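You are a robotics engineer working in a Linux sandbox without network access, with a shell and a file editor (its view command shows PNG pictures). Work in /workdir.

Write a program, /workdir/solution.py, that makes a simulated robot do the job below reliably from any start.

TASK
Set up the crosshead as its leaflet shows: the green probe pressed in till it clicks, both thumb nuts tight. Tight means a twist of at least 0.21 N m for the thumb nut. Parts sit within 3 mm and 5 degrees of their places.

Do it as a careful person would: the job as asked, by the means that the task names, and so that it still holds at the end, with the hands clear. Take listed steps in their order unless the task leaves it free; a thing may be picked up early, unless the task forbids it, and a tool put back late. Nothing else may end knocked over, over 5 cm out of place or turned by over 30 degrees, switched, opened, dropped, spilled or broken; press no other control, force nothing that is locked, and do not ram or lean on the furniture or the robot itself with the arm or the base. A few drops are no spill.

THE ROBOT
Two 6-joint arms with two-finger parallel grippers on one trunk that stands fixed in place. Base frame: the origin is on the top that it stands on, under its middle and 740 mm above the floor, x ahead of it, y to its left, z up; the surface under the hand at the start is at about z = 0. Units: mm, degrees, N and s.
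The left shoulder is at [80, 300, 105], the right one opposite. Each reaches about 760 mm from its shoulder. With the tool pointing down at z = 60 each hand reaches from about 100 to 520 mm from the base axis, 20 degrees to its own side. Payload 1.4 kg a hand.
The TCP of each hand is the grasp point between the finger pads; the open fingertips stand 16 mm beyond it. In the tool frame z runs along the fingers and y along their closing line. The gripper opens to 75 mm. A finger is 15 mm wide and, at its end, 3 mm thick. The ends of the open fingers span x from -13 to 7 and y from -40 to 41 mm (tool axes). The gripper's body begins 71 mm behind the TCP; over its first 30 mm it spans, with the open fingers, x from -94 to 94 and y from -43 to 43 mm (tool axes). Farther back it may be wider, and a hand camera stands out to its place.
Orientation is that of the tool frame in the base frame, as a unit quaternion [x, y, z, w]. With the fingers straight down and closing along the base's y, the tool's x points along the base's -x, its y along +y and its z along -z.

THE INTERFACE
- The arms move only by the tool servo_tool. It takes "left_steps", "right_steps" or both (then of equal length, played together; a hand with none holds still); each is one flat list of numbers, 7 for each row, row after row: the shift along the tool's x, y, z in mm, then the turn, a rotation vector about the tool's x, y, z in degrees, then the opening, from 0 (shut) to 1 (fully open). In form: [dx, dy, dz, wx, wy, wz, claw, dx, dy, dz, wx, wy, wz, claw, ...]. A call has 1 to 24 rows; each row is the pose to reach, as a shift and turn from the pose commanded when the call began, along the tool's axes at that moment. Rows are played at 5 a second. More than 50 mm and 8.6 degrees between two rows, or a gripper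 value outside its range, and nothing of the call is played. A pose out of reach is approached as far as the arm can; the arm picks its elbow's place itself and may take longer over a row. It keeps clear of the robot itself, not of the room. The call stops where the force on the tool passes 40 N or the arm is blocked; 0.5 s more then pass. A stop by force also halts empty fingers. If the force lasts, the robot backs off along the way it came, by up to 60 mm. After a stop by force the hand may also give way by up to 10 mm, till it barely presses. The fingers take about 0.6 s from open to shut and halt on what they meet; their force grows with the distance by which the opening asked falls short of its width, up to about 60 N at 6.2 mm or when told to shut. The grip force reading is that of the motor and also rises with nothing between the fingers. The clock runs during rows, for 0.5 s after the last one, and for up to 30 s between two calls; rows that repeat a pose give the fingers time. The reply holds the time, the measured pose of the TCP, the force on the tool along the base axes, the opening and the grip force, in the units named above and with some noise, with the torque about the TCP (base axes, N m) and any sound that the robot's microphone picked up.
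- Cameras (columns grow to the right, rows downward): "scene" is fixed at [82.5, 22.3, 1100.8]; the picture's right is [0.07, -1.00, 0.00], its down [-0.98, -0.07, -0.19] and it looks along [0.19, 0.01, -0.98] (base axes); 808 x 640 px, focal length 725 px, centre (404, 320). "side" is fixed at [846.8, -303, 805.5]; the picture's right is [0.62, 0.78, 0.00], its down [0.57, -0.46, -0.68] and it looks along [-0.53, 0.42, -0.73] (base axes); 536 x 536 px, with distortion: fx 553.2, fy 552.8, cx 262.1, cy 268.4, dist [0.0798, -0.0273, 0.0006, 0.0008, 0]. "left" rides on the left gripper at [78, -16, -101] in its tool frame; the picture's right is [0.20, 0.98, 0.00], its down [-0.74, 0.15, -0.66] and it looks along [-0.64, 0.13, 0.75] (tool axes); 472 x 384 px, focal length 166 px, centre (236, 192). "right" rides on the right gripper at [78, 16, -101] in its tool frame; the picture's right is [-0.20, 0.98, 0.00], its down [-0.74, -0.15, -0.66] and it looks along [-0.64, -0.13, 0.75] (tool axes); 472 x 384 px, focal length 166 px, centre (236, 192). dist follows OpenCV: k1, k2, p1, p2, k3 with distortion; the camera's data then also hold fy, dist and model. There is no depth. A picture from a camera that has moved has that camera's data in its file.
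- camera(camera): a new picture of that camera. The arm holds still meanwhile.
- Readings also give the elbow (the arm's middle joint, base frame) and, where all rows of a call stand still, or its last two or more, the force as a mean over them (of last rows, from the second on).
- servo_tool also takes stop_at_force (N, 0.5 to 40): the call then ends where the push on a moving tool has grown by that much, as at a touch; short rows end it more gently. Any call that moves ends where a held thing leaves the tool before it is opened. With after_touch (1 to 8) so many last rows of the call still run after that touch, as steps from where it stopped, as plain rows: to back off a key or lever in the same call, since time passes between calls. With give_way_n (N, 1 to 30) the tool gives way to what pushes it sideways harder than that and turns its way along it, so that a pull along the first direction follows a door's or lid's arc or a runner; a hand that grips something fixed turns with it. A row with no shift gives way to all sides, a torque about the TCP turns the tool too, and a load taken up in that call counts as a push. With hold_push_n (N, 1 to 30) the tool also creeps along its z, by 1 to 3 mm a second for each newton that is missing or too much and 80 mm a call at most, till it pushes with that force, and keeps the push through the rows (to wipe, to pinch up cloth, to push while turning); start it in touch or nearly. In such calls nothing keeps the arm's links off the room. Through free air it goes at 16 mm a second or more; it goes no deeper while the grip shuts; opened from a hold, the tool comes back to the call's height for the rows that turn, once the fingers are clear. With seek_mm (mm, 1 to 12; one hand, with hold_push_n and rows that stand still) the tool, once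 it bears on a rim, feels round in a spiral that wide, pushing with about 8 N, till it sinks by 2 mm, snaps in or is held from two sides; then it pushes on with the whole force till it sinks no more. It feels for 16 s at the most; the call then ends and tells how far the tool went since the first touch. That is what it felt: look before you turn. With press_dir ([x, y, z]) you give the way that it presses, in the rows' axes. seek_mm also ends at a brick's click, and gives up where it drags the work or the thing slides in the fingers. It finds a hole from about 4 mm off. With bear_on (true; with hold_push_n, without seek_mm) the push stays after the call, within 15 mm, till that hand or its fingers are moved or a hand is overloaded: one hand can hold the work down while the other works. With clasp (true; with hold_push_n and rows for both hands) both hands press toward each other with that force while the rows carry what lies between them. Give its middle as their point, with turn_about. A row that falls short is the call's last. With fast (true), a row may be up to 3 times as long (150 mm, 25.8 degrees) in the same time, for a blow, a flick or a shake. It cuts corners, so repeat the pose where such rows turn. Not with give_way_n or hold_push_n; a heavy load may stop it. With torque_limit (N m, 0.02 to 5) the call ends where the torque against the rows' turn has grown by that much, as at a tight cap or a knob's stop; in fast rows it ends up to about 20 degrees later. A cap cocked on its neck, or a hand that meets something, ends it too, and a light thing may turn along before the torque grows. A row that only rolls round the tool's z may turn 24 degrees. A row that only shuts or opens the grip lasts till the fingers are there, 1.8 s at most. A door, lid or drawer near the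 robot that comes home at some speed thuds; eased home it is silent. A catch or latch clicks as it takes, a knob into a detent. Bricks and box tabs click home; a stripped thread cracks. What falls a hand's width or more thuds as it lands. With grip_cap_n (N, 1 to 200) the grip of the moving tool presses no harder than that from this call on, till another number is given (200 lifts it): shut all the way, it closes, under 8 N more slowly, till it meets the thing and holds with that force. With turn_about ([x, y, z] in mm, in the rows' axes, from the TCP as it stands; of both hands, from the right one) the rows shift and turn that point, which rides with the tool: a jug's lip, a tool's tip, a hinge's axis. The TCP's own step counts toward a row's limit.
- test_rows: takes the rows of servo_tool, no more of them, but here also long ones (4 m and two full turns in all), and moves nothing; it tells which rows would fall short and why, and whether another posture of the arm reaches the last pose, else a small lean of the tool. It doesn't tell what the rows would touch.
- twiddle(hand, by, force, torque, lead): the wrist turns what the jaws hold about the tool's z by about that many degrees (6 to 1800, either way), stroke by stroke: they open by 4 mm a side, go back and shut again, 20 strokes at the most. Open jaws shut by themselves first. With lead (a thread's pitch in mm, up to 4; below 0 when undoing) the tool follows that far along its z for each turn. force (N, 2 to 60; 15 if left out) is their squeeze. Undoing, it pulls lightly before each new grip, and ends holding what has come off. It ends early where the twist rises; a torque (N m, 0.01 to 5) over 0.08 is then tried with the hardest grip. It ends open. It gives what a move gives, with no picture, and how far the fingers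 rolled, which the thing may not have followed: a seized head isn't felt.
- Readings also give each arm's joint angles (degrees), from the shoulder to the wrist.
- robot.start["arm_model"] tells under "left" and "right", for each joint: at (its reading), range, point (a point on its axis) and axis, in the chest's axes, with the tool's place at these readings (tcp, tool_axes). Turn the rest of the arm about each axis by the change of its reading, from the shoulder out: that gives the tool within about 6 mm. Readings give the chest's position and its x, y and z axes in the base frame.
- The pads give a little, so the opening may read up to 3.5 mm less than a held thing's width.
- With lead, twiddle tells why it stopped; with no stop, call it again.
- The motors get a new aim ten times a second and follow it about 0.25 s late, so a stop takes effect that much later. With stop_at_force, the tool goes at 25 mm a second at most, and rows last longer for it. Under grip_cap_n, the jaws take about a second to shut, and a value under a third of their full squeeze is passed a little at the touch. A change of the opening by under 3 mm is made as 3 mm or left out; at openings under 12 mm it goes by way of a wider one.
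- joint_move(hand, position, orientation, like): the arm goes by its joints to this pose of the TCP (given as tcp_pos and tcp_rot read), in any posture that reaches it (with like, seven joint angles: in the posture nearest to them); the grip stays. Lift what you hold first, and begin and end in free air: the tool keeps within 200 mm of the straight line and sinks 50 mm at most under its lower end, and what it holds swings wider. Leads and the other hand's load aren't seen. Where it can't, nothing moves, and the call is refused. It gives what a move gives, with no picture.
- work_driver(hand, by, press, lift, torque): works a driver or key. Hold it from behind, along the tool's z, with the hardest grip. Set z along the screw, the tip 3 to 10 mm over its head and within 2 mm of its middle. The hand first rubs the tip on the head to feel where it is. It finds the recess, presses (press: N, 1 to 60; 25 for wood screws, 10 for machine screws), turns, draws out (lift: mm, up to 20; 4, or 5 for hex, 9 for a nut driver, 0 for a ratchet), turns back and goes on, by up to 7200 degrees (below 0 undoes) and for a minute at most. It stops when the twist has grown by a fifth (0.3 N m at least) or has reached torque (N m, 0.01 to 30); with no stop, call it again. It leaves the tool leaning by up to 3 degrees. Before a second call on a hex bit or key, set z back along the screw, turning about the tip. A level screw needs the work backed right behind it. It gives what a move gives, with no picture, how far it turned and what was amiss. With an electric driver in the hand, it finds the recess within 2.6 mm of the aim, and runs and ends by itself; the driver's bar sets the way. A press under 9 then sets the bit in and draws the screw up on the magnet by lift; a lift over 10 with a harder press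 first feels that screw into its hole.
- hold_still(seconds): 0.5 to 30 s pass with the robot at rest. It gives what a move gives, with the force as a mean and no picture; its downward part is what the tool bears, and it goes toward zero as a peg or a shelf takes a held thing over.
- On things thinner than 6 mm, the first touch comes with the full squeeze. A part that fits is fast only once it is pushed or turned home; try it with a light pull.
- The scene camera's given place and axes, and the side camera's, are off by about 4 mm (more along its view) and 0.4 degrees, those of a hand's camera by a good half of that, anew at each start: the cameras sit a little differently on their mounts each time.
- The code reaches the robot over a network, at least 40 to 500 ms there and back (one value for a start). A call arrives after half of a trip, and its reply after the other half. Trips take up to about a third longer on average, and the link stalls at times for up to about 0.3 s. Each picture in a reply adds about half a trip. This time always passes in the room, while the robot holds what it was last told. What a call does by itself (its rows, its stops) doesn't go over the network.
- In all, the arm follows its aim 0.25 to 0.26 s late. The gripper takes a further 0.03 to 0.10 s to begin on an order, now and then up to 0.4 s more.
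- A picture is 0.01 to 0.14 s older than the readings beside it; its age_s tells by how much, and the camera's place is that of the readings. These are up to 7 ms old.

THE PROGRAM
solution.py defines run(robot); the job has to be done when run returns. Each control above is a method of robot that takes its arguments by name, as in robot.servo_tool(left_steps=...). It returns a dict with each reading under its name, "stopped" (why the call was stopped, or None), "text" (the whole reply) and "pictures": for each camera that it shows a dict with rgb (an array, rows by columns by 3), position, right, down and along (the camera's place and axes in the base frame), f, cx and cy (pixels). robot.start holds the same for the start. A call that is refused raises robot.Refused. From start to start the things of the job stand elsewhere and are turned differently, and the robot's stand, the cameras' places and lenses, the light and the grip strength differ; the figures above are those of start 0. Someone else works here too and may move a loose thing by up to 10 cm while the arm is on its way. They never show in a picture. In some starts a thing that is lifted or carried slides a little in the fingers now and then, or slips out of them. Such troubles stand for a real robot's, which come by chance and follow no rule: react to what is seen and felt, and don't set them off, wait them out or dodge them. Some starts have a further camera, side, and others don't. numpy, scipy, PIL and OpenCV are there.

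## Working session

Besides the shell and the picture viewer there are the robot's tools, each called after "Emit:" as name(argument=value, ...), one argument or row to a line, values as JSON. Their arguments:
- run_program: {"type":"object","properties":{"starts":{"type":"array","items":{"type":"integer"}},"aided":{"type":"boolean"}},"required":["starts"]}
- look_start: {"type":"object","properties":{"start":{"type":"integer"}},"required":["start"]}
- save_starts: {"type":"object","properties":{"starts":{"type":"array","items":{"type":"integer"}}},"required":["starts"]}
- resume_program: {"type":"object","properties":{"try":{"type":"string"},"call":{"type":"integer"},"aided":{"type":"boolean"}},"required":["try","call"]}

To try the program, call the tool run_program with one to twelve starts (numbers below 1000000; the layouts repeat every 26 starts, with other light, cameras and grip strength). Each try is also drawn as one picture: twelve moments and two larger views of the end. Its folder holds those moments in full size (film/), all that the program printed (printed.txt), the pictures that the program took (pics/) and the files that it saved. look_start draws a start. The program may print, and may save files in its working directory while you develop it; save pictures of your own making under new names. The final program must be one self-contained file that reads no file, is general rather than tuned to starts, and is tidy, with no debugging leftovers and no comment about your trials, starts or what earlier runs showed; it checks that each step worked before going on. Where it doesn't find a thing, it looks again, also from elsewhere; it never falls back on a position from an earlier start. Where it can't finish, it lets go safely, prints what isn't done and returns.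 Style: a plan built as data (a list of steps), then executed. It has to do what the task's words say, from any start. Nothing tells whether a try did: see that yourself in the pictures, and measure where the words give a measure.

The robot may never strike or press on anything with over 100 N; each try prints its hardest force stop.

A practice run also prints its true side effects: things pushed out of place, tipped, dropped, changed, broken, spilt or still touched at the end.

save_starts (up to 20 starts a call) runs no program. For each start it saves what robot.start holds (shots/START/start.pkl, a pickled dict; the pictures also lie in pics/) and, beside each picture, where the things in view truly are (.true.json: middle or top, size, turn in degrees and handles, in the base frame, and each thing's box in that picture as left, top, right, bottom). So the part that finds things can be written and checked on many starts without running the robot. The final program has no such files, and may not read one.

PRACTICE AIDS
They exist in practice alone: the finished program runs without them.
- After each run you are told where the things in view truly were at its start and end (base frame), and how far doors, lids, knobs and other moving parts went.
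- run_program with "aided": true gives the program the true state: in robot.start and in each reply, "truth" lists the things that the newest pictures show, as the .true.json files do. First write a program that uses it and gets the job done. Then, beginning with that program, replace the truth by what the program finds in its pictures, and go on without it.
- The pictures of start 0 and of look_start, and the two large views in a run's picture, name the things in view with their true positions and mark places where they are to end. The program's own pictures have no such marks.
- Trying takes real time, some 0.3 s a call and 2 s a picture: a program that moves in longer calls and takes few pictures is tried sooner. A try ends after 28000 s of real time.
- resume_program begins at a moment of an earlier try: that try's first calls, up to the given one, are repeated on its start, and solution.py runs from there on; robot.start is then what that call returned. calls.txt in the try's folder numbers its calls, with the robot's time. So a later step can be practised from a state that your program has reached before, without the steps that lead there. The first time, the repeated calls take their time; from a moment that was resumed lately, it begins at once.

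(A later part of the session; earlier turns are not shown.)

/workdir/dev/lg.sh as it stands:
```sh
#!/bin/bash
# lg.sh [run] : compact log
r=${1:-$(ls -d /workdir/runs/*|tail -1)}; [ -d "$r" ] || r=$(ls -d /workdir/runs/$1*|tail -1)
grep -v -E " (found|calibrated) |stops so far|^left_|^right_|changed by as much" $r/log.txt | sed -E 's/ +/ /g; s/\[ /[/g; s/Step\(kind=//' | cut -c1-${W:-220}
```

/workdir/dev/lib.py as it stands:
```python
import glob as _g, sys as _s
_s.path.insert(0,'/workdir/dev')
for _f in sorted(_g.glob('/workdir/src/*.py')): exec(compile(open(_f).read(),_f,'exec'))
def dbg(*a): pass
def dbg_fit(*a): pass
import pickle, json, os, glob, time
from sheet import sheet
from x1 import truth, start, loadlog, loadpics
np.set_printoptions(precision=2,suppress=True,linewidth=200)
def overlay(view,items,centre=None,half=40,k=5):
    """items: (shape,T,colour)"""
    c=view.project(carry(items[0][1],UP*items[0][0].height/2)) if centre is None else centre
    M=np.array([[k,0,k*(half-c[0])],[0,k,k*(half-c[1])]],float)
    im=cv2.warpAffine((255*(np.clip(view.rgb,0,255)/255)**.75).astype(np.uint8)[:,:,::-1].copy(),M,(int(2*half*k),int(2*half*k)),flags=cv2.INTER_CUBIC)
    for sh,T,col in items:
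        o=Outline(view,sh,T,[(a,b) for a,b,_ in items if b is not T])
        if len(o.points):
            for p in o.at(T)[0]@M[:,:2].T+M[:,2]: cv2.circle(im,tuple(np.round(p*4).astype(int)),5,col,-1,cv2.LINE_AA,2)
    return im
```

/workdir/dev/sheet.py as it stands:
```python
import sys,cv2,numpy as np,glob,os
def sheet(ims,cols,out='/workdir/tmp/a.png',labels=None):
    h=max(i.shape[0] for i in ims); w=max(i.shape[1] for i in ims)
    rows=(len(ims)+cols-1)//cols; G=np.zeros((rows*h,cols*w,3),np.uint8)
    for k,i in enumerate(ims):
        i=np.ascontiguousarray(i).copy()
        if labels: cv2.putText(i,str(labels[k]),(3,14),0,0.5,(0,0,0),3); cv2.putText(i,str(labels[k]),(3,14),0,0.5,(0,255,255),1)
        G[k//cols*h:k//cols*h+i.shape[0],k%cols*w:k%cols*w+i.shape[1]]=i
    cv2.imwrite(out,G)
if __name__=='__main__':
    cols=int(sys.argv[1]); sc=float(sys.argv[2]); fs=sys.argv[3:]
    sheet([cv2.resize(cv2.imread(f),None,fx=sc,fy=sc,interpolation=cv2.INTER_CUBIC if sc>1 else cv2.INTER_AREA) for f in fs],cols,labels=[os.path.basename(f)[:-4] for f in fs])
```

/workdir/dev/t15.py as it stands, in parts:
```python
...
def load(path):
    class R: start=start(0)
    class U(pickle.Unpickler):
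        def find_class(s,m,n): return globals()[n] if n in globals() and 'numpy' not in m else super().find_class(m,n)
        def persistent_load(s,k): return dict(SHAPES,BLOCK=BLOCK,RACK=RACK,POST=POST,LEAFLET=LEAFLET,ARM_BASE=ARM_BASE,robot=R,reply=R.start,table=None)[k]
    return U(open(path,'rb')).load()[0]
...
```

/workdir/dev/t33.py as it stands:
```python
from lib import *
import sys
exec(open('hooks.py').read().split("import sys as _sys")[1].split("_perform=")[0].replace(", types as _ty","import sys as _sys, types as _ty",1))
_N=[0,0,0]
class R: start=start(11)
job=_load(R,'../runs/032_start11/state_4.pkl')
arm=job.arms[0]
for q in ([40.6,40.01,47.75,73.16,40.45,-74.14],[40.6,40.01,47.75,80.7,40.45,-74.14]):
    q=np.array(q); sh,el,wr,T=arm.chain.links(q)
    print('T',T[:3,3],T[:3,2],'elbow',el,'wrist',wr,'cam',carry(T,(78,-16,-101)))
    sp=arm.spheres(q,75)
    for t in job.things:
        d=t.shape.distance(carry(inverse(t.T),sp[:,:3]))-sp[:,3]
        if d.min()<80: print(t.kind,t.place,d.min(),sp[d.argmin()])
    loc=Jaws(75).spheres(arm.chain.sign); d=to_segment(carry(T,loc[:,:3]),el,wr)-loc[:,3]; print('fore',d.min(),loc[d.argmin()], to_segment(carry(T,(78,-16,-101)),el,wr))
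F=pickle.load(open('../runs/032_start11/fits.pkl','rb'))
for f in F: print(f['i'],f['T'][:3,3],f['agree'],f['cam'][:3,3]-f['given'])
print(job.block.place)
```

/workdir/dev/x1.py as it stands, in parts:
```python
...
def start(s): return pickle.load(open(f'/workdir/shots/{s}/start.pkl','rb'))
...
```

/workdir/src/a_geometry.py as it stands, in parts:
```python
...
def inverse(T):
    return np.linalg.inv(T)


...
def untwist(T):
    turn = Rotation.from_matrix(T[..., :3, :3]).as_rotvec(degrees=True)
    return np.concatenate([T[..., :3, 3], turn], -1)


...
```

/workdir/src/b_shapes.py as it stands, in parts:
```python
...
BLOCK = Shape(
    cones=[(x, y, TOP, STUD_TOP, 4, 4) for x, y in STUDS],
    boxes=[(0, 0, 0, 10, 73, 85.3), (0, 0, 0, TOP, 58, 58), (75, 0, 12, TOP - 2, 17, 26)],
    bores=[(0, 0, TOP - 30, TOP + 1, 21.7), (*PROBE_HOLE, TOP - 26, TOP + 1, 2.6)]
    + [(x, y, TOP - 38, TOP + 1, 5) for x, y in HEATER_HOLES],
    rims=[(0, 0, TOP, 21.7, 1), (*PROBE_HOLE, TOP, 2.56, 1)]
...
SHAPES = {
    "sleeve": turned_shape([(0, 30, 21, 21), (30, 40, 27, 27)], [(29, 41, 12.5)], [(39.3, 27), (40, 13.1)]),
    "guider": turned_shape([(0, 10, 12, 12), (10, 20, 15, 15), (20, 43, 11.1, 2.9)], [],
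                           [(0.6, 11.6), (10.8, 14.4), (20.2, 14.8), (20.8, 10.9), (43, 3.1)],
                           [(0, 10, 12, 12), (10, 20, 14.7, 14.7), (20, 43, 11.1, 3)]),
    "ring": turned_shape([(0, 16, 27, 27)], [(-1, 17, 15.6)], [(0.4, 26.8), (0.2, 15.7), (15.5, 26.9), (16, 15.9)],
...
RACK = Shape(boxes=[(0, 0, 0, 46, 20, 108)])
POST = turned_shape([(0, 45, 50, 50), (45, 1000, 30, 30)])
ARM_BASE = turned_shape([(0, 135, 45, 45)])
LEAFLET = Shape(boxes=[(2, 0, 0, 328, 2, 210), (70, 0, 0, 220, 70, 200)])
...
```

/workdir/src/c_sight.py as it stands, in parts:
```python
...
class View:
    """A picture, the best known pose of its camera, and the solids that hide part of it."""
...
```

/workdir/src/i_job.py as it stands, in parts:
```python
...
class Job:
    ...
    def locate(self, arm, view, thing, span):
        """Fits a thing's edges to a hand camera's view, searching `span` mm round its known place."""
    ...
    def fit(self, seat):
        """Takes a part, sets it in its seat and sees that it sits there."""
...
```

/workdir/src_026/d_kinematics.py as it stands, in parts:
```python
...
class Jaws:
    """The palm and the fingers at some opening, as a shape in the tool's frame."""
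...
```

```bash
cd /workdir/dev; cat >> lib.py <<'E'
def loadstate(run,k,s=None):
    import re
    s=int(re.search(r'start(\d+)',run).group(1)) if s is None else s
    import types
    class R: pass
    try: R.start=start(s)
    except Exception: R.start=None
    R.Refused=Exception
    R.test_rows=staticmethod(lambda **k:{'text':''})
    d=dict(SHAPES,BLOCK=BLOCK,RACK=RACK,POST=POST,LEAFLET=LEAFLET,ARM_BASE=ARM_BASE,robot=R,reply=R.start,table=None)
    G=globals()
    class U(pickle.Unpickler):
        def persistent_load(s,k): return d[k]
        def find_class(s,m,n): return G[n] if n in G and n in('Job','Arm','Thing','Chain','Sighting','Seat','Shape','Hold','Step') else super().find_class(m,n)
    return U(open(f'/workdir/runs/{run}/state_{k}.pkl','rb')).load()[0]
E
sed -i '2,6d' t33.py; sed -i "1a job=loadstate('032_start11',4)" t33.py; python t33.py
```

```text
T [368.2  -94.63 170.43] [-0.33 -0.72 -0.61] elbow [204.06 176.53 307.21] wrist [388.16  18.74 376.74] cam [418.79  23.61 169.54]
block [ 336.86 -171.26   -0.  ] 36.803470190289985 [329.75 -88.07 157.5    1.71]
fore 36.26899601897581 [ -44.    0. -160.   42.] 206.06617186701288
T [347.26 -76.68 164.52] [-0.4  -0.66 -0.64] elbow [204.06 176.53 307.21] wrist [388.16  18.74 376.74] cam [398.02  41.42 168.7 ]
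block [ 336.86 -171.26   -0.  ] 38.58638290141665 [ 375.73 -108.95  155.29    1.71]
fore 36.03172089931503 [ -44.    0. -160.   42.] 199.38151983873598
1 [ 330.73 -181.75   -2.47] 0.9454563691098079 [ 0.55  0.75 -1.99]
2 [ 332.72 -172.36   -3.46] 0.8367689168284883 [4.48 6.23 0.75]
3 [ 337.22 -171.02    0.82] 0.8271853972376674 [7.22 8.33 3.03]
4 [ 335.86 -171.43   -0.01] 0.8596442412637885 [8.65 8.33 1.6 ]
5 [ 336.12 -173.78   -0.94] 0.9176954659668864 [12.38  7.71 -0.45]
6 [ 338.31 -171.25   -1.13] 0.8094342544096912 [8.1  9.02 0.31]
7 [ 323.99 -199.76   35.41] 0.23150061652079496 [ 1.27 -3.34 -1.65]
8 [ 331.14 -179.44   10.11] 0.17517696513119568 [ 1.09 -3.89 -2.44]
9 [ 330.85 -180.65   10.64] 0.18040773595521273 [ 0.79 -3.9  -2.27]
10 [ 330.77 -179.02   10.87] 0.18069836617878907 [ 0.95 -3.67 -2.26]
11 [ 330.62 -177.47   10.26] 0.17607508489241705 [ 0.55 -3.8  -2.54]
12 [ 331.21 -179.78   11.14] 0.18733886519637225 [ 0.92 -3.68 -2.4 ]
13 [ 330.78 -180.08    9.66] 0.17600119778565623 [ 1.12 -3.88 -2.62]
[ 336.86 -171.26   -0.  ]
```

```bash
cd /workdir/dev; cat x1.py | head -40; cat > t33.py <<'E'
from lib import *
job=loadstate('032_start11',4)
arm=job.arms[0]
F=pickle.load(open('../runs/032_start11/fits.pkl','rb'))
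P=json.load(open('../runs/032_start11/pics/029_left.json')); P['rgb']=cv2.imread('../runs/032_start11/pics/029_left.png')[:,:,::-1]
f=F[6]; view=View(P,f['cam'],[(Jaws(75),f['tool'])])
ims=[overlay(view,[(BLOCK,job.block.T,(0,0,255))],half=110,k=3)]
for span in (40,60,80):
    t=time.time(); fit=job.locate(arm,view,job.block,span); print(span,fit.agreement,fit.T[:3,3]-job.block.place,untwist(inverse(job.block.T)@fit.T),time.time()-t)
    ims.append(overlay(view,[(BLOCK,fit.T,(0,0,255))],half=110,k=3))
cv2.imwrite('../tmp/a.png',np.vstack([np.hstack(ims[:2]),np.hstack(ims[2:])]))
E
python t33.py
```

```text
from x0 import *
import glob
from sheet import sheet
np.set_printoptions(precision=2,suppress=True,linewidth=200)
def camT(P):
    R=np.array([P['right'],P['down'],P['along']],float).T; u,_,v=np.linalg.svd(R); return pose(u@v,P['position'])
def proj(P,X,T=None):
    T=camT(P) if T is None else T
    v=(np.asarray(X,float)-T[:3,3])@T[:3,:3]; x,y=v[...,0]/v[...,2],v[...,1]/v[...,2]
    if P.get('dist') is not None:
        k1,k2,p1,p2,k3=P['dist']; r=x*x+y*y; g=1+r*(k1+r*(k2+r*k3))
        x,y=x*g+2*p1*x*y+p2*(r+2*x*x),y*g+p1*(r+2*y*y)+2*p2*x*y
    return np.stack([P['cx']-.5+P['f']*x,P['cy']-.5+P.get('fy',P['f'])*y],-1)
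def sample(img,uv,interp=cv2.INTER_CUBIC):
    uv=uv.astype(np.float32); return cv2.remap(img,uv[...,0],uv[...,1],interp)
def truth(s):
    T={}
    for f in glob.glob(f'/workdir/shots/{s}/pics/*.true.json'):
        for t in json.load(open(f))['things']: T[(t['name'],tuple(t['centre']))]=t
    return list(T.values())
def start(s): return pickle.load(open(f'/workdir/shots/{s}/start.pkl','rb'))
def blockT(s):
    pr=[t for t in truth(s) if t['name']=='heat probe'][0]; R=Rz(pr['yaw']+90)
    return pose(R,np.r_[pr['centre'][:2],0]+R@[-145,130,0])
def loadlog(run):
    out=[]
    for e in pickle.load(open(f'{run}/log.pkl','rb')):
        for c,P in e['reply'].get('pictures',{}).items(): out.append(dict(P,name=c,last=e['last'],n=e['n'],cmd=e['cmd'],truth=e['reply'].get('truth')))
    return out
def loadpics(run):
    out=[]
    for f in sorted(glob.glob(f'{run}/pics/*[tde].json')):
        if 'true' in f: continue
        P=json.load(open(f)); P['rgb']=cv2.imread(f[:-4]+'png')[:,:,::-1].copy(); P['name']=f[:-5].split('_')[-1]; P['id']=os.path.basename(f)[:-5]; out.append(P)
    return out
def facing(P,p,half=45,px=300,T=None):
    T=camT(P) if T is None else T
    d=np.array(p)-T[:3,3]; d/=np.linalg.norm(d); r=np.cross(d,[0,0,1]); r/=np.linalg.norm(r); dn=np.cross(d,r)
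    g=(np.arange(px)-px/2+.5)*2*half/px
    return sample(P['rgb'][:,:,::-1].copy(),proj(P,p+g[None,:,None]*r+g[:,None,None]*dn,T))
40 0.23150061652079496 [-12.88 -28.51  35.41] [-12.95 -28.47  35.41  -2.53  -2.47   0.97] 0.5822210311889648
60 0.9415745116595438 [-15.82 -59.19  52.  ] [-15.97 -59.15  52.    -8.14  -4.95  -0.77] 0.4753735065460205
80 0.9468215935715545 [-15.83 -59.18  52.02] [-15.98 -59.14  52.02  -8.15  -4.95  -0.76] 0.47991013526916504
```

View /workdir/tmp/a.png

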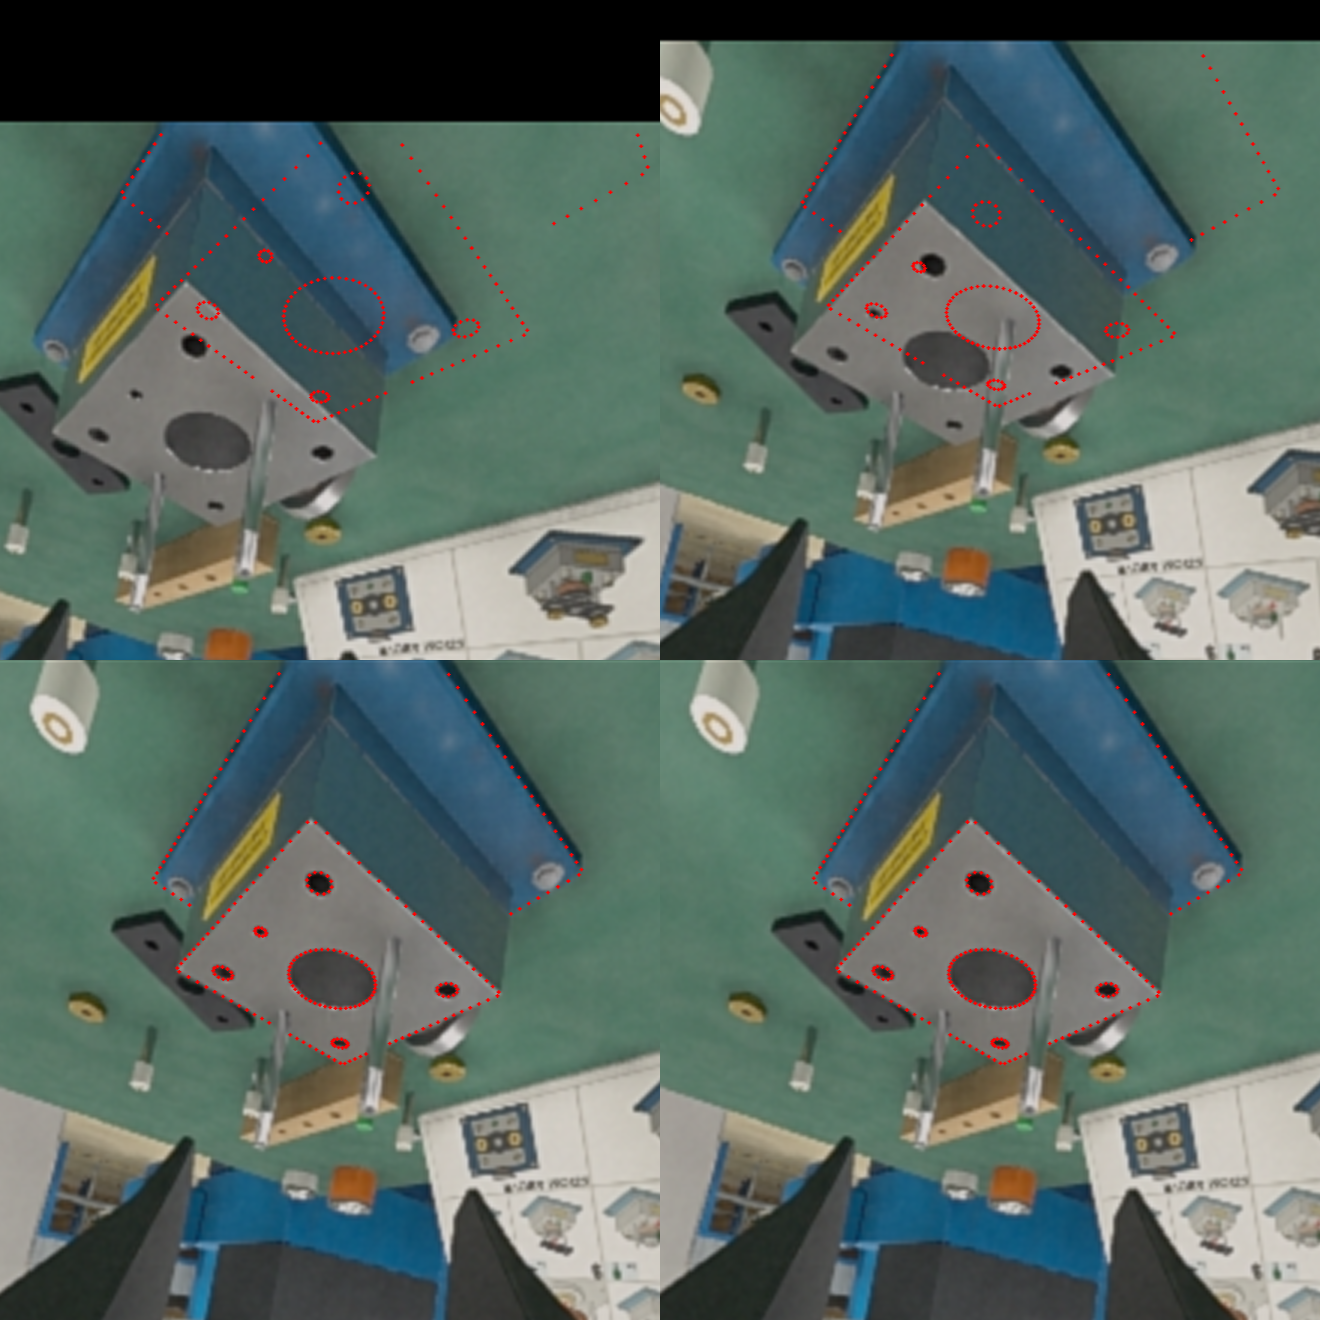

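```bash
cd /workdir; W=160 dev/lg.sh 032_start14 | awk '$1>=257' | grep -v "locate block" | head -90; cd dev; python sheet.py 5 1 $(for i in 105 106 107 108 109 110 111 112 113 114 115 116 117 118 119; do echo ../runs/032_start14/f$i.jpg; done)
```

```text
257 t390 #94 inspect heater agree 0.91 n 103
257 t390 verified heater 0.91 103 0.27 [0.91 0.51 0.49 0.52 0.41 0.32 0.36 0.33 0.36 0.40 0.36 0.37 0.37 0.34]
257 t390 STATE 13 call 257
257 t390 hold heater right 19.36 tilt 65 [6.5 0. 50.98] 15 15 bank -0.00
258 t399 swept right [13.27 53.4 50.63 8.11 87.19 -0.61] [-0.1 0.72 -0.4 -0.01 0.01 0.25] [-0.41 2.07 7.2 ] False
259 t399 #95 locate heater agree 0.75 n 170
259 t399 sighted heater [756.44 -161.9 -1.34] [752.93 -161.55 -0.1 ] 0.67
260 t402 swept right [9.87 59.83 44.84 8.43 84.46 -1.89] [-0.15 0.87 -1.11 0.71 -0.28 -0.43] [-0.95 0.7 0.29] False
261 t402 #96 locate heater agree 0.76 n 162
261 t402 sighted heater [755.82 -162.05 -0.62] [754.43 -162.12 -0.07] 0.71
264 t406 at grasp [-0.24 0.25 0.29 -0.03 -0.03 0.13] [3.1 1.2 -0.1]
265 t407 shut 14.40 53.00 [0.13 0.28 -0.15 0.04 0.29 0.08] [-3.57 -0.49 0.15]
267 t409 TRUTH cartridge heater [763. -161. 57.] 1
267 t409 #97 grip heater agree 0.70 n 134
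268 t415 swept right [10.1 -42.7 150.97 6. 84.6 -1.31] [0. -0.36 0.38 -0.89 -0.19 -0.17] [-1.18 0.6 -2.43] True
269 t415 TRUTH cartridge heater [357. -232. 107.] 0
269 t415 #100 grip heater agree 0.74 n 138
271 t417 TRUTH cartridge heater [357. -234. 103.] 1
272 t418 above 0 0 [-0.49 0.06 3. ]
273 t420 peck [2.69 -0.65 -0.06] [1.44 -1.36 -3.03 0.44 -0.33 0.31]
274 t421 sank [1.53 -0.88 -1.57] [-0.15 1.26 -4.9 -0.19 -0.04 -0.25]
275 t423 sank [1.64 0.09 -1.79] [-0.25 -1.3 -4.88 0.23 -0.03 0.17]
276 t423 TRUTH cartridge heater [361. -233. 99.] 1
276 t423 stopped at [2.74 0.02 37.42]
276 t423 #103 grip heater agree 0.76 n 125
276 t423 slid [0.86 0.19 -0.01]
280 t427 above 0 0 [0.44 0.28 2.12]
281 t429 peck [4. -0.22 1.39] [-0.28 1.31 -2.09 -0.1 -0.38 -0.27]
282 t430 sank [2.81 -1.5 0.1 ] [0.05 1.6 -5.07 -0.24 -0.04 -0.24]
283 t431 sank [2.84 -1.78 0.09] [-0.24 0.54 -5. -0.09 -0.05 -0.1 ]
284 t431 stopped at [2.49 -1.95 38.14]
284 t431 #105 grip heater agree 0.68 n 125
284 t431 slid [5.16 -2.47 0.04]
287 t435 above 1.80 0 [1.3 -0.04 2.85]
288 t437 peck [4.93 0.17 1.36] [0.12 1.25 -1.91 -0.09 -0.3 -0.24]
289 t438 sank [4.14 -0.22 0.03] [0.23 -1.07 -4.52 0.17 0.13 0.23]
290 t440 sank [4.14 -0.7 0.04] [-0.13 0.56 -5. -0.08 -0.02 -0.1 ]
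291 t440 stopped at [5.16 -0.36 36.83]
291 t440 #107 grip heater agree 0.72 n 128
291 t440 slid [1.26 0.27 -0.01]
294 t443 above -1.80 0 [-2.62 0.28 2.39]
295 t445 peck [2. -0.2 1. ] [0.73 -1.26 -0.95 0.24 0.09 0.27]
296 t446 sank [1.15 -0.77 -0.4 ] [-0.45 -0.06 -4.89 0.04 -0.1 0. ]
297 t447 sank [1.06 -1.45 0. ] [0.4 1.13 -5.3 -0.17 0.02 -0.16]
298 t447 stopped at [-0.23 -2.09 38.32]
298 t447 #109 grip heater agree 0.68 n 126
298 t447 slid [3.95 -2.79 0.06]
302 t452 above 0 1.40 [0.25 1.35 2.29]
303 t453 peck [3.69 0.38 1.53] [-0.34 2.16 -1.24 -0.34 -0.2 -0.39]
304 t455 sank [2.41 0.01 -0.21] [-0.26 1.24 -4.9 -0.2 -0.07 -0.23]
305 t456 sank [2.35 0.9 -0.54] [0.38 -2.48 -4.78 0.42 0.11 0.44]
306 t456 stopped at [3.5 1.01 36.54]
306 t456 #111 grip heater agree 0.72 n 124
306 t456 slid [-0.9 1.58 -0.01]
309 t460 above 0 -1.40 [0.39 -1.57 2.74]
310 t462 peck [3.32 -2.13 1.68] [1.44 -1.03 -1.5 0.21 0.08 0.26]
311 t463 sank [1.76 -2.14 0.37] [1.01 2.46 -4.96 -0.43 0.18 -0.4 ]
312 t464 sank [1.54 -2.07 0.56] [0.69 0.09 -5.23 -0.01 0.08 0.01]
313 t464 stopped at [1.18 -1.22 37.57]
313 t464 #113 grip heater agree 0.71 n 127
313 t464 slid [0.15 -1.04 -0.01]
316 t468 above 3.60 0 [3.12 0.39 3.32]
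317 t470 peck [6.86 0.12 1.09] [1.51 -0.05 -2.08 0.12 -0.04 0.08]
318 t471 sank [6.13 -1.23 -0.41] [-0.28 1.46 -4.01 -0.28 0.17 -0.23]
319 t472 sank [6.16 -1.31 -0.09] [0.32 0.36 -5.11 -0.08 0.04 -0.03]
320 t472 TRUTH cartridge heater [368. -233. 99.] 2
320 t472 stopped at [5.81 -1.08 37.48]
320 t472 #115 grip heater agree 0.68 n 125
320 t472 slid [5.43 -0.98 0. ]
323 t476 above -3.60 0 [-3.44 0.13 2.88]
324 t478 peck [0.06 0.63 0.9 ] [0.2 -2.18 -2.24 0.46 -0.36 0.37]
325 t479 sank [-0.65 -0.09 -0. ] [0.15 0.97 -4.7 -0.16 0.09 -0.15]
326 t481 sank [-0.68 -0.1 -0.01] [-0.09 0.22 -5.05 -0.03 -0.03 -0.05]
327 t481 stopped at [0.92 -0.24 37.29]
327 t481 #117 grip heater agree 0.65 n 129
327 t481 slid [0.51 -0.3 0. ]
329 t484 above 1.80 1.40 [2.04 1.6 3.07]
330 t485 peck [4.68 0.44 1.07] [1.01 1.89 -2.87 -0.13 -0.33 -0.28]
331 t486 sank [4.23 0.08 0.14] [-0.79 0.98 -4.87 -0.16 -0.15 -0.2 ]
332 t488 sank [4.3 0.03 0.15] [-0.2 0.34 -4.95 -0.07 -0.03 -0.07]
333 t488 stopped at [2.91 0.31 37.7 ]
333 t488 #119 grip heater agree 0.74 n 128
333 t488 slid [3.52 0.2 -0.03]
337 t493 above -1.80 -1.40 [-2.4 -1.56 2.04]
338 t494 peck [1.34 -1.56 1.14] [1.38 0.11 -1.72 0.04 0.01 0.03]
339 t495 sank [0.44 -0.75 -0.28] [-0.3 -0.34 -4.85 0.07 -0.06 -0. ]
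340 t497 sank [0.46 -0.67 -0.37] [0.25 -0.29 -4.65 0.03 0.14 0.06]
341 t497 TRUTH cartridge heater [363. -235. 99.] 2
341 t497 stopped at [1.68 -1.85 37.36]
341 t497 #121 grip heater agree 0.66 n 125
```

View /workdir/tmp/a.png

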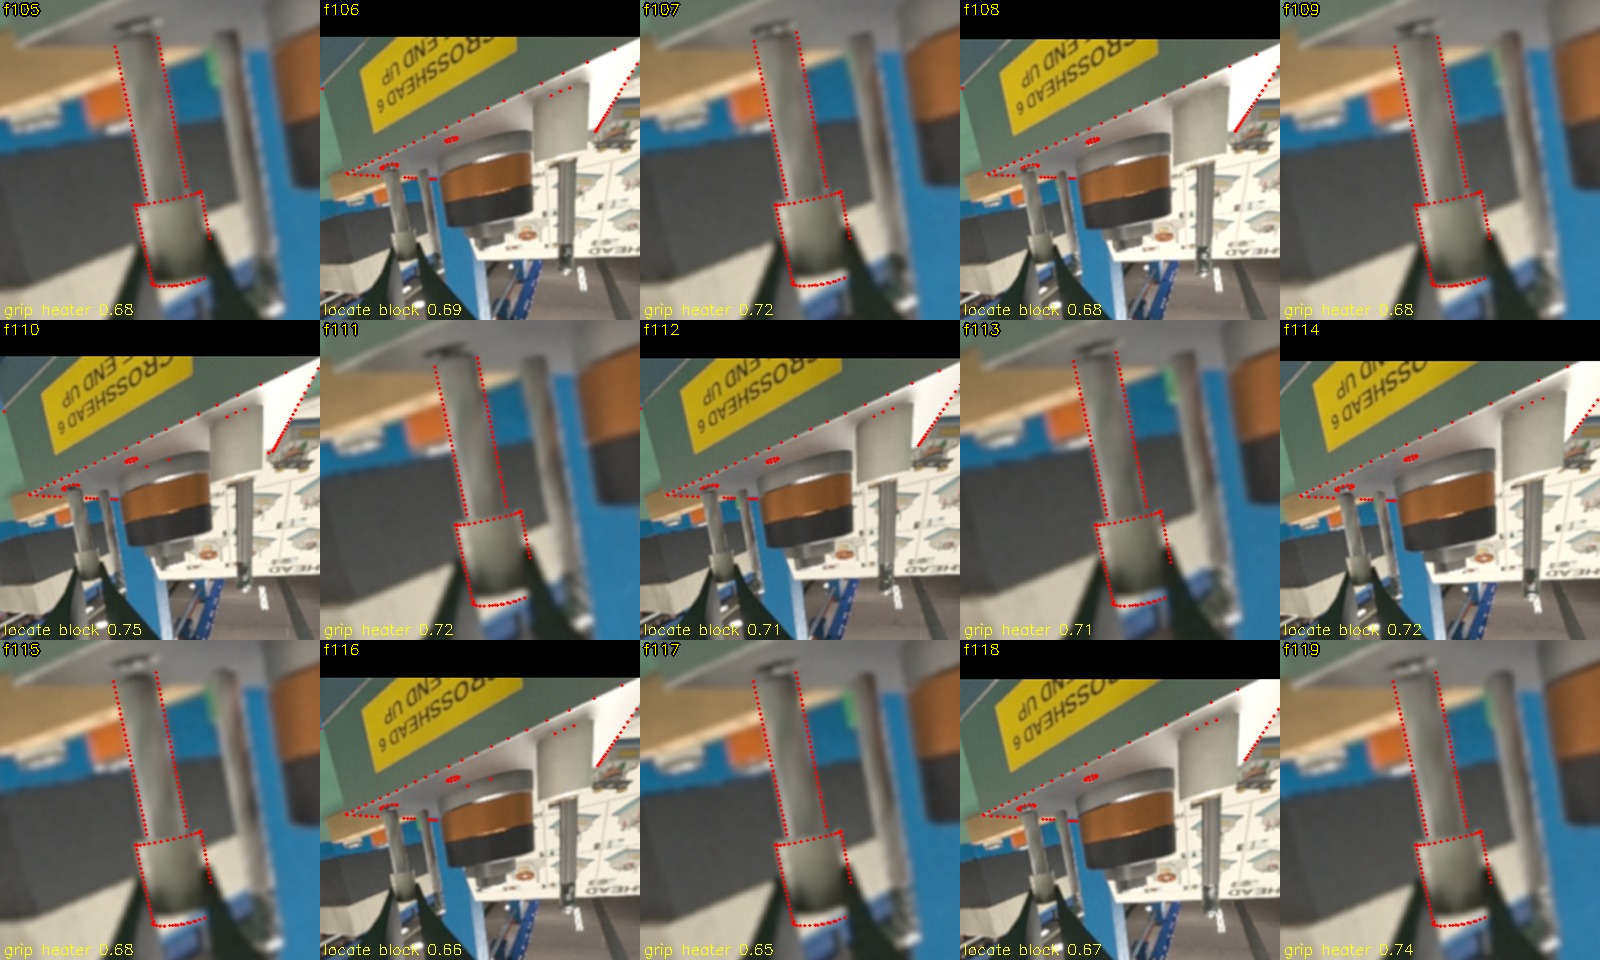

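```bash
cd /workdir; W=200 dev/lg.sh 032_start13 | awk '$1>=256' | grep -v "locate block" | head -70; echo; W=200 dev/lg.sh 032_start18 | awk '$1>=259' | grep -v "locate block" | head -90
```

```text
256 t430 #92 inspect heater agree 0.90 n 103
256 t430 verified heater 0.90 103 0.04 [0.90 0.51 0.45 0.41 0.34 0.28 0.29 0.28 0.34 0.31 0.34 0.36 0.30 0.24]
256 t430 STATE 13 call 256
256 t430 hold heater left 21.90 tilt 68 [6.7 0. 51.08] 0 bank -0.17
258 t442 swept right [0.37 -14.92 56.62 -29.53 90.23 -0.49] [-0.57 0.21 -0.29 -0.4 -0.15 0.82] [-0.08 0.02 0.41] False
260 t449 swept left [9.13 47.51 60.6 3.05 92.69 13.98] [0.12 0.67 -0.46 0.67 0.07 0.21] [-0.23 -4.84 1.85] False
261 t449 #93 locate heater agree 0.91 n 173
261 t449 sighted heater [789.86 228.87 1.04] [792.31 229.87 0.07] 0.86
262 t452 swept left [3.37 65.81 36.11 9.71 87.74 12.21] [-0.22 0.96 -1.13 0.19 -0.44 -0.34] [-1.42 -0.95 -1.33] False
263 t452 #94 locate heater agree 0.83 n 160
263 t452 sighted heater [788.04 230.54 2.21] [792.12 231.35 0.21] 0.62
268 t460 at grasp [1.94 -0.09 0.25 -0.09 0.37 0.12] [-0.2 0.1 -0.5]
269 t461 shut 14.40 58.40 [2.1 -0.16 0.17 -0.07 0.44 -0.01] [3.01 -0.5 -0.16]
271 t463 TRUTH cartridge heater [784. 237. 66.] 10
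271 t463 #95 grip heater agree 0.57 n 133
271 t463 #96 slid heater agree 0.66 n 137
271 t463 set down [190. 30. 0.] -20.88 [9.30 5.99]
273 t483 swept left [80.31 -26.02 148.2 15.39 131.49 51.83] [0.51 1.16 -0.72 -0.51 0.54 0.72] [-0.42 4.48 -2.99] True
274 t483 TRUTH cartridge heater [191. 43. 57.] 15
274 t483 #97 grip heater agree 0.86 n 130
282 t495 hold heater right 5.99 tilt 35 [2.28 0. 43.15] 70 -260 bank 0.00
284 t504 swept left [-0.95 -14.91 55.9 -29.89 89.73 0.62] [0.6 0.46 0.41 -0.32 0.04 -0.81] [-7.16 1.67 3.68] False
286 t511 swept right [75.31 -18.62 117.54 45.38 90.48 1.77] [0.08 0.11 0.38 -0.31 0.02 -0.09] [0.01 1.31 1.84] False
287 t511 TRUTH cartridge heater [218. 38. 7.] 85
287 t511 #98 locate heater agree 0.13 n 168
287 t511 TROUBLE the heater is not where it was seen
290 t521 swept left [-75.63 -35.19 89.09 83.33 89.31 -1.18] [0.84 0.28 -0.71 0.8 0.81 0.62] [-0.24 1.56 -3.61] False
291 t526 swept right [-75.46 -35.16 87.91 83.91 89.47 -0.2 ] [0.07 0.02 -0.12 0.24 0.07 0.04] [-0.01 0.29 1.05] False
292 t526 hold heater right 6.01 tilt 35 [2.28 0. 43.15] 60 -260 bank -0.00
293 t534 swept left [1.17 -14.38 55.8 -29.22 90.78 0.46] [-0.18 -0.02 0.52 -0.65 -0.03 0.09] [1.41 -1.75 1.49] False
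295 t541 swept right [70.44 5.52 96.74 42.82 93.43 5.51] [0.36 0.46 -0.19 0.03 0.32 0.13] [-0.07 -0.85 -1.58] False
296 t541 #99 locate heater agree 0.22 n 166
296 t541 TROUBLE the heater is not where it was seen
299 t550 swept left [-75.05 -34.82 88.4 83.59 89.75 -0.09] [-0.07 -0.34 0.04 0.48 0.13 0.04] [1.08 1.8 -1.59] False
301 t557 swept right [-73.98 -34.84 87.57 84.64 91.07 0.76] [-1.14 -0.02 0.17 -0.08 -1.21 -0.96] [-0.15 1.6 0.4 ] False
302 t557 hold heater left 3.95 tilt 30 [1.51 0. 42.75] 0 bank 0.00
303 t566 swept right [-0.44 -14.69 56.54 -30.02 89.06 -0.98] [0.1 0.13 0.05 -0.2 0.16 0.32] [0.14 0.74 0.94] False
304 t571 swept left [2.58 26.55 67.86 54.84 89.48 4.51] [0.24 0.34 -0.19 0.04 0.13 0.26] [0.34 -0.98 1.97] False
305 t571 #100 locate heater agree 0.22 n 168
305 t571 TROUBLE the heater is not where it was seen
308 t579 swept left [-75.3 -34.42 87.79 84.2 90.27 -0.3 ] [0.08 -0.44 -0.03 0.34 0.16 0.12] [-1.41 1.81 -0.83] False
309 t585 swept right [-75.61 -35.57 88.59 83.78 89.96 0.2 ] [0.14 0.43 -0.32 0.41 0.22 0.13] [-1.73 0.97 -1.19] False
310 t585 TROUBLE the heater is out of reach
311 t585 TROUBLE the heater is out of reach
312 t585 TROUBLE the heater is out of reach
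313 t585 TROUBLE the heater is out of reach
314 t704 swept left [-1.83 -15.49 57.65 -30.53 89.93 2.39] [2.19 0.68 -1.17 0.56 0.15 -2.18] [-3.18 3.48 -0.25] False
315 t710 swept right [1.07 -14.53 56.69 -29.87 90.16 -0.61] [-0.78 0.13 -0.18 -0.21 0.04 0.68] [3.94 2.25 -0.23] False
315 t710 END real 823

259 t371 #84 inspect heater agree 0.89 n 102
259 t371 verified heater 0.89 102 -0.19 [0.89 0.88 0.52 0.43 0.38 0.33 0.32 0.33 0.24 0.18 0.20 0.17 0.17 0.20]
259 t371 STATE 12 call 259
259 t371 hold heater left 6.13 tilt 45 [3.89 0. 43.89] -30 -40 bank 0.00
261 t379 swept right [-0.81 -15.11 57.39 -30.28 90.09 0.91] [0.67 0.28 -0.94 0.45 0.22 -1.06] [0.59 -2.03 -0.71] False
263 t385 swept left [23.55 19.17 86.18 29.09 81.75 -4.4 ] [0.03 -0.59 0.13 0.05 -0.09 0.04] [1.15 -4.78 0.03] False
264 t385 #85 locate heater agree 0.29 n 172
264 t385 TROUBLE the heater is not where it was seen
267 t393 swept left [-75.33 -35.43 88.16 83.86 90. -0.1 ] [0.13 0.4 -0.78 1.03 0.25 0.36] [-1.24 -0.86 0.55] False
268 t398 swept right [-73.66 -35.16 87.77 84.44 90.85 -0.37] [-0.99 -0. -0.16 0.29 -0.66 -0.33] [0.19 2.15 0.68] False
270 t402 swept left [-139.8 -34.32 87.23 85. 90.24 0.26] [-0.2 -0.15 -0.05 -0.03 0.01 0.05] [0.78 -0.58 0.01] False
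271 t405 swept right [-140.49 -34.95 88.14 83.96 89.24 -0.39] [0.04 -0.01 -0.39 0.2 0.1 0.18] [0.16 -0.61 -0.77] False
273 t405 hold heater right 5.27 tilt 35 [2.28 0. 43.15] -10 -10 bank -0.00
275 t414 swept left [-0.21 -15.1 56.68 -29.79 89.71 0.19] [0.49 0.32 -0.34 -0.23 0.23 -0.22] [-2.94 -0.41 1.1 ] False
277 t421 swept right [2.28 27.26 68.49 47.47 95.43 11.17] [0.03 0.75 -1.2 0.53 -0.04 0.19] [-0.27 1.05 1.64] False
278 t421 #86 locate heater agree 0.19 n 168
278 t421 TROUBLE the heater is not where it was seen
281 t429 swept left [-73.92 -34.53 87.5 84.05 90.82 0.26] [-1.08 -0.59 0.44 0.2 -0.53 -0.53] [1.25 1.44 1.39] False
282 t433 swept right [-74.67 -34.48 87.59 84.31 89.86 0.02] [-0.65 -0.64 0.15 0.32 -0.23 -0.28] [1.5 -0.47 0.1 ] False
284 t437 swept left [-140.1 -35.39 88.46 84.28 89.63 -0.34] [-0.55 -0.01 -0.22 -0.1 -0.23 -0.17] [2.25 -1.14 -2.06] False
285 t440 swept right [-141.08 -35.45 88.19 84.21 89.25 -0.65] [0.56 0.01 -0.2 0.01 0.56 0.38] [1.08 2.55 -0.38] False
288 t448 swept left [0.63 -34.98 87.8 84.09 90.48 0.58] [-0.81 0.08 -0.15 -0.27 -0.6 -0.65] [-0.15 -0.78 0.79] False
289 t453 swept right [1.42 -35.02 87.92 84.04 91.48 1.09] [-0.89 0.16 -0.18 -0.1 -0.92 -0.58] [-0.12 0.39 0.48] False
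290 t453 hold heater left 5.93 tilt 120 [0.5 0. 44.76] -86 bank -0.00
291 t463 swept right [-0.84 -15.02 57.01 -30.19 89.31 -0.51] [0.11 0.26 -0.49 0.08 -0.04 -0.03] [-0.93 -0.99 0.39] False
292 t467 swept left [72. 6.18 104.13 34.12 79.27 -10.1 ] [0.01 0.4 0.67 -1.11 -0.39 -0.09] [3.51 1.09 3.67] False
293 t467 #87 locate heater agree 0.71 n 159
293 t467 sighted heater [102.67 -136.83 -6.95] [103.99 -120.86 4.58] 0.60
294 t469 swept left [81.43 16.65 107.28 19.48 84.42 -2.43] [0.29 0.83 -0.64 0.07 0.55 0.61] [2.14 2.15 -1.12] False
295 t469 #88 locate heater agree 0.62 n 159
295 t469 sighted heater [105.23 -124.56 3.38] [104.8 -121.97 4.6 ] 0.59
300 t474 at grasp [1.47 0.38 1.17 0.26 0.26 -0.14] [-0.5 3.2 0.3]
301 t475 shut 14.30 59.90 [1.11 0.38 1.04 0.15 0.15 -0.14] [-0.41 1.65 -0.29]
303 t476 TRUTH cartridge heater [112. -135. 36.] 86
303 t476 #89 grip heater agree 0.46 n 137
303 t476 #90 slid heater agree 0.63 n 131
303 t476 set down [252.75 -39.92 4.6 ] -148.95 [99 99 99 99 99 99 12.74 99 99 99 99 99 15.26 15.14 99 99 99 15.70 99 16.60 99 99 99 14.19 16.37 99 14.12 99 99 99]
304 t497 swept left [63.87 26.79 91.85 64.4 128.7 96.41] [0.19 0.22 -0.1 0.04 0.35 0.4 ] [4.05 0.34 0.65] True
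305 t497 TRUTH cartridge heater [285. -14. 36.] 80
305 t497 #91 grip heater agree 0.60 n 128
305 t497 #92 slid heater agree 0.78 n 133
311 t506 hold heater left 12.74 tilt 65 [6.5 0. 44.98] 30 -60 bank -0.00
312 t509 swept left [31.62 23.09 89.74 81.63 60.96 58.91] [-0.23 -0.1 -0.24 0.3 -0.3 -0.47] [0.74 -1.12 1.72] False
313 t509 TRUTH cartridge heater [280. -17. 7.] 85
313 t509 #93 locate heater agree 0.64 n 60
313 t509 sighted heater [247.46 -41.78 4.59] [247.42 -41.68 4.6 ] 0.62
314 t511 swept left [34.96 42.21 74.22 77.86 60.53 58.89] [-0.11 0.3 -0.1 -0.18 -0.12 -0.1 ] [-1.22 -2.12 1.44] False
315 t511 #94 locate heater agree 0.66 n 148
315 t511 sighted heater [246.44 -41.87 9.07] [247.02 -41.3 4.6 ] 0.60
319 t515 at grasp [-0.19 -0.07 -0.75 -0.02 0.13 0.01] [-2.1 1.4 1.3]
320 t516 shut 14.80 60.10 [0.28 2.06 -0.67 -0.45 -0.01 -0.39] [1.53 0.09 1.42]
322 t517 TRUTH cartridge heater [278. -13. 35.] 86
322 t517 #95 grip heater agree 0.59 n 123
322 t517 #96 slid heater agree 0.60 n 134
323 t523 swept left [62.73 3.16 123.37 -12.19 90.04 2.9 ] [0.3 -0.01 -0.09 -0.26 0.08 0.02] [-0.52 0.98 -1.47] True
324 t523 TRUTH cartridge heater [280. -128. 110.] 9
324 t523 #99 grip heater agree 0.52 n 117
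324 t523 #100 slid heater agree 0.57 n 137
326 t525 TRUTH cartridge heater [279. -131. 102.] 9
328 t526 above 0 0 [-0.5 0.28 2.22]
329 t528 peck [2.18 -0.15 1.01] [0.44 -1.29 -2.46 -0.24 -0.18 0.01]
330 t529 sank [1.13 0.68 -0.51] [-0.22 -0.12 -5.03 -0.03 -0.06 0.03]
331 t530 sank [0.97 0.78 -0.72] [-0.01 0.1 -5.08 -0.05 -0.01 -0.01]
332 t530 TRUTH cartridge heater [278. -132. 99.] 9
332 t530 stopped at [-0.38 -3.93 39.01]
332 t530 #103 grip heater agree 0.41 n 113
332 t530 slid [5.51 -3.3 0.57]
332 t530 TROUBLE row 1 steps farther than a row can; nothing moved
332 t530 TROUBLE row 1 steps farther than a row can; nothing moved
332 t530 TROUBLE row 1 steps farther than a row can; nothing moved
332 t530 TROUBLE row 1 steps farther than a row can; nothing moved
332 t530 TROUBLE row 1 steps farther than a row can; nothing moved
332 t530 END real 583
```

```bash
cd /workdir/dev; cat t6.py; nproc
```

```text
from fake import *
import sys
class Stop(Exception): pass
def make(s):
    things,arms=world(s)
    class R:
        start=start(s); Refused=KeyError
        def test_rows(**k): return dict(text='')
    job=Job(R); job.things=things; job.block=things[0]; P=R.start['pictures']['scene']; v=View(P,camera_pose(P)); job.table=v,np.ones(v.rgb.shape[:2],np.float32)
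    return job
if __name__=='__main__':
  for s in map(int,sys.argv[1:]):
    job=make(s); out=[]; t0=time.time()
    def desc(h): return '%s%d%s(%d)'%(h.arm.side[0].upper(),round(np.degrees(np.arctan2(h.grip[0,2],-h.grip[2,2]))),'' if abs(carry(h.grip,TIP*UP)[0])<5 else '*',h.cost)
    def take(h): out.append('RELAY '+h.thing.kind+desc(h)); h.arm.held,h.arm.grip=h.thing,inverse(h.grip)
    def stop(*a): raise Stop(a)
    job.take=take; job.travel=stop; job.close_in=stop; sd=job.set_down; rk=job.rake
    def set_down(arm,seat):
        try: sd(arm,seat)
        except Stop: out.append('to%s'%arm.held.place.round()); arm.held=None
    def rake(t):
        try: rk(t)
        except Stop as e: a=e.args[0]; T=a[2](); d=unit((t.place-carry(T,TIP*UP))*(1,1,0)); t.T=shifted(t.T,26*d); out.append('RAKE %s %s'%(a[0].side,d[:2]))
    job.set_down=set_down; job.rake=rake
    for step in PLAN:
        if step.action is not Job.fit: continue
        seat=step.arguments[0]
        try: h=job.reach_for(seat)
        except Trouble as e: out.append('!!%s'%e); continue
        if h.cost>12: out.append(seat.kind[:3]+':'+desc(h))
        h.thing.T=seat.frame(job.block.T); h.thing.fixed=True; job.seated[seat]=h.thing
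    for n in NUTS:
        try: a,t,f,l=job.strokes(n); out.append('%s%d/%d'%(a.side[0],t,f-l))
        except (Trouble,KeyError) as e: out.append('!!%s'%e)
    print(s,'%ds'%(time.time()-t0),*out,flush=True)
2
```

```bash
cd /workdir/dev; export OMP_NUM_THREADS=1 OPENBLAS_NUM_THREADS=1; (python t6.py $(seq 0 12) > ../tmp/p1.txt &  python t6.py $(seq 13 25) > ../tmp/p2.txt; wait); cat ../tmp/p1.txt ../tmp/p2.txt
```

```text
0 8s l5/160 l10/160
1 7s hea:L60*(13) l5/160 l10/160
2 8s l5/160 l10/160
3 6s l5/160 l15/140
4 7s gui:L-33(17) r5/160 r0/160
5 7s RELAY sleeveL35(4) to[280. 450.   0.] l5/160 l0/160
6 22s RELAY nutR48(12) to[ 250. -300.    0.] RAKE right [-0.91 -0.42] RAKE right [-0.99 -0.16] RAKE right [-0.99 -0.16] RELAY nutR40(17) to[ 250. -300.    0.] r5/160 r5/160
7 8s RELAY sleeveL35(4) to[460. 450.   0.] l5/160 l0/160
8 8s col:L-20(14) l0/160 l0/160
9 9s gui:L5(16) l5/160 l10/160
10 6s r5/160 r5/160
11 13s RELAY sleeveL10(0) to[190.   0.   0.] gui:L-33(17) col:R48(14) r5/160 r0/160
12 7s RELAY plateL3*(16) to[280. 480.   0.] l0/160 l0/160
13 19s RELAY heaterL68*(22) to[302. 229.   5.] hea:R-40(14) pro:R60*(12) RELAY plateL45*(9) to[ 190. -150.    0.] l15/130 l25/110
14 10s RELAY heaterR63*(21) to[247. -70.   5.] RELAY plateR-13*(23) to[190. -30.   0.] r5/160 r5/160
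15 6s l5/160 l10/160
16 6s l5/160 l10/160
17 7s RELAY sleeveL30(3) to[160. 150.   0.] die:L-10(12) pla:L10(12) l0/160 l0/160
lying [114.0, -136.0, 7.0] [[   0.03   -0.99    0.1 ]
 [ 105.42 -120.63    4.6 ]]
18 14s RELAY heaterL130(5) to[258. 109.   5.] nut:R-10(13) r5/160 r0/160
19 19s nut:L45(13) RAKE right [-0.89 -0.46] RELAY nutR50(17) to[160. 180.   0.] l0/160 l0/160
20 7s r5/160 r5/160
21 6s rin:R5(13) pla:R-7(14) r5/160 r0/160
22 7s l5/160 l10/160
23 6s l0/160 l0/160
24 6s l0/160 l0/160
25 7s l0/160 l0/160
```

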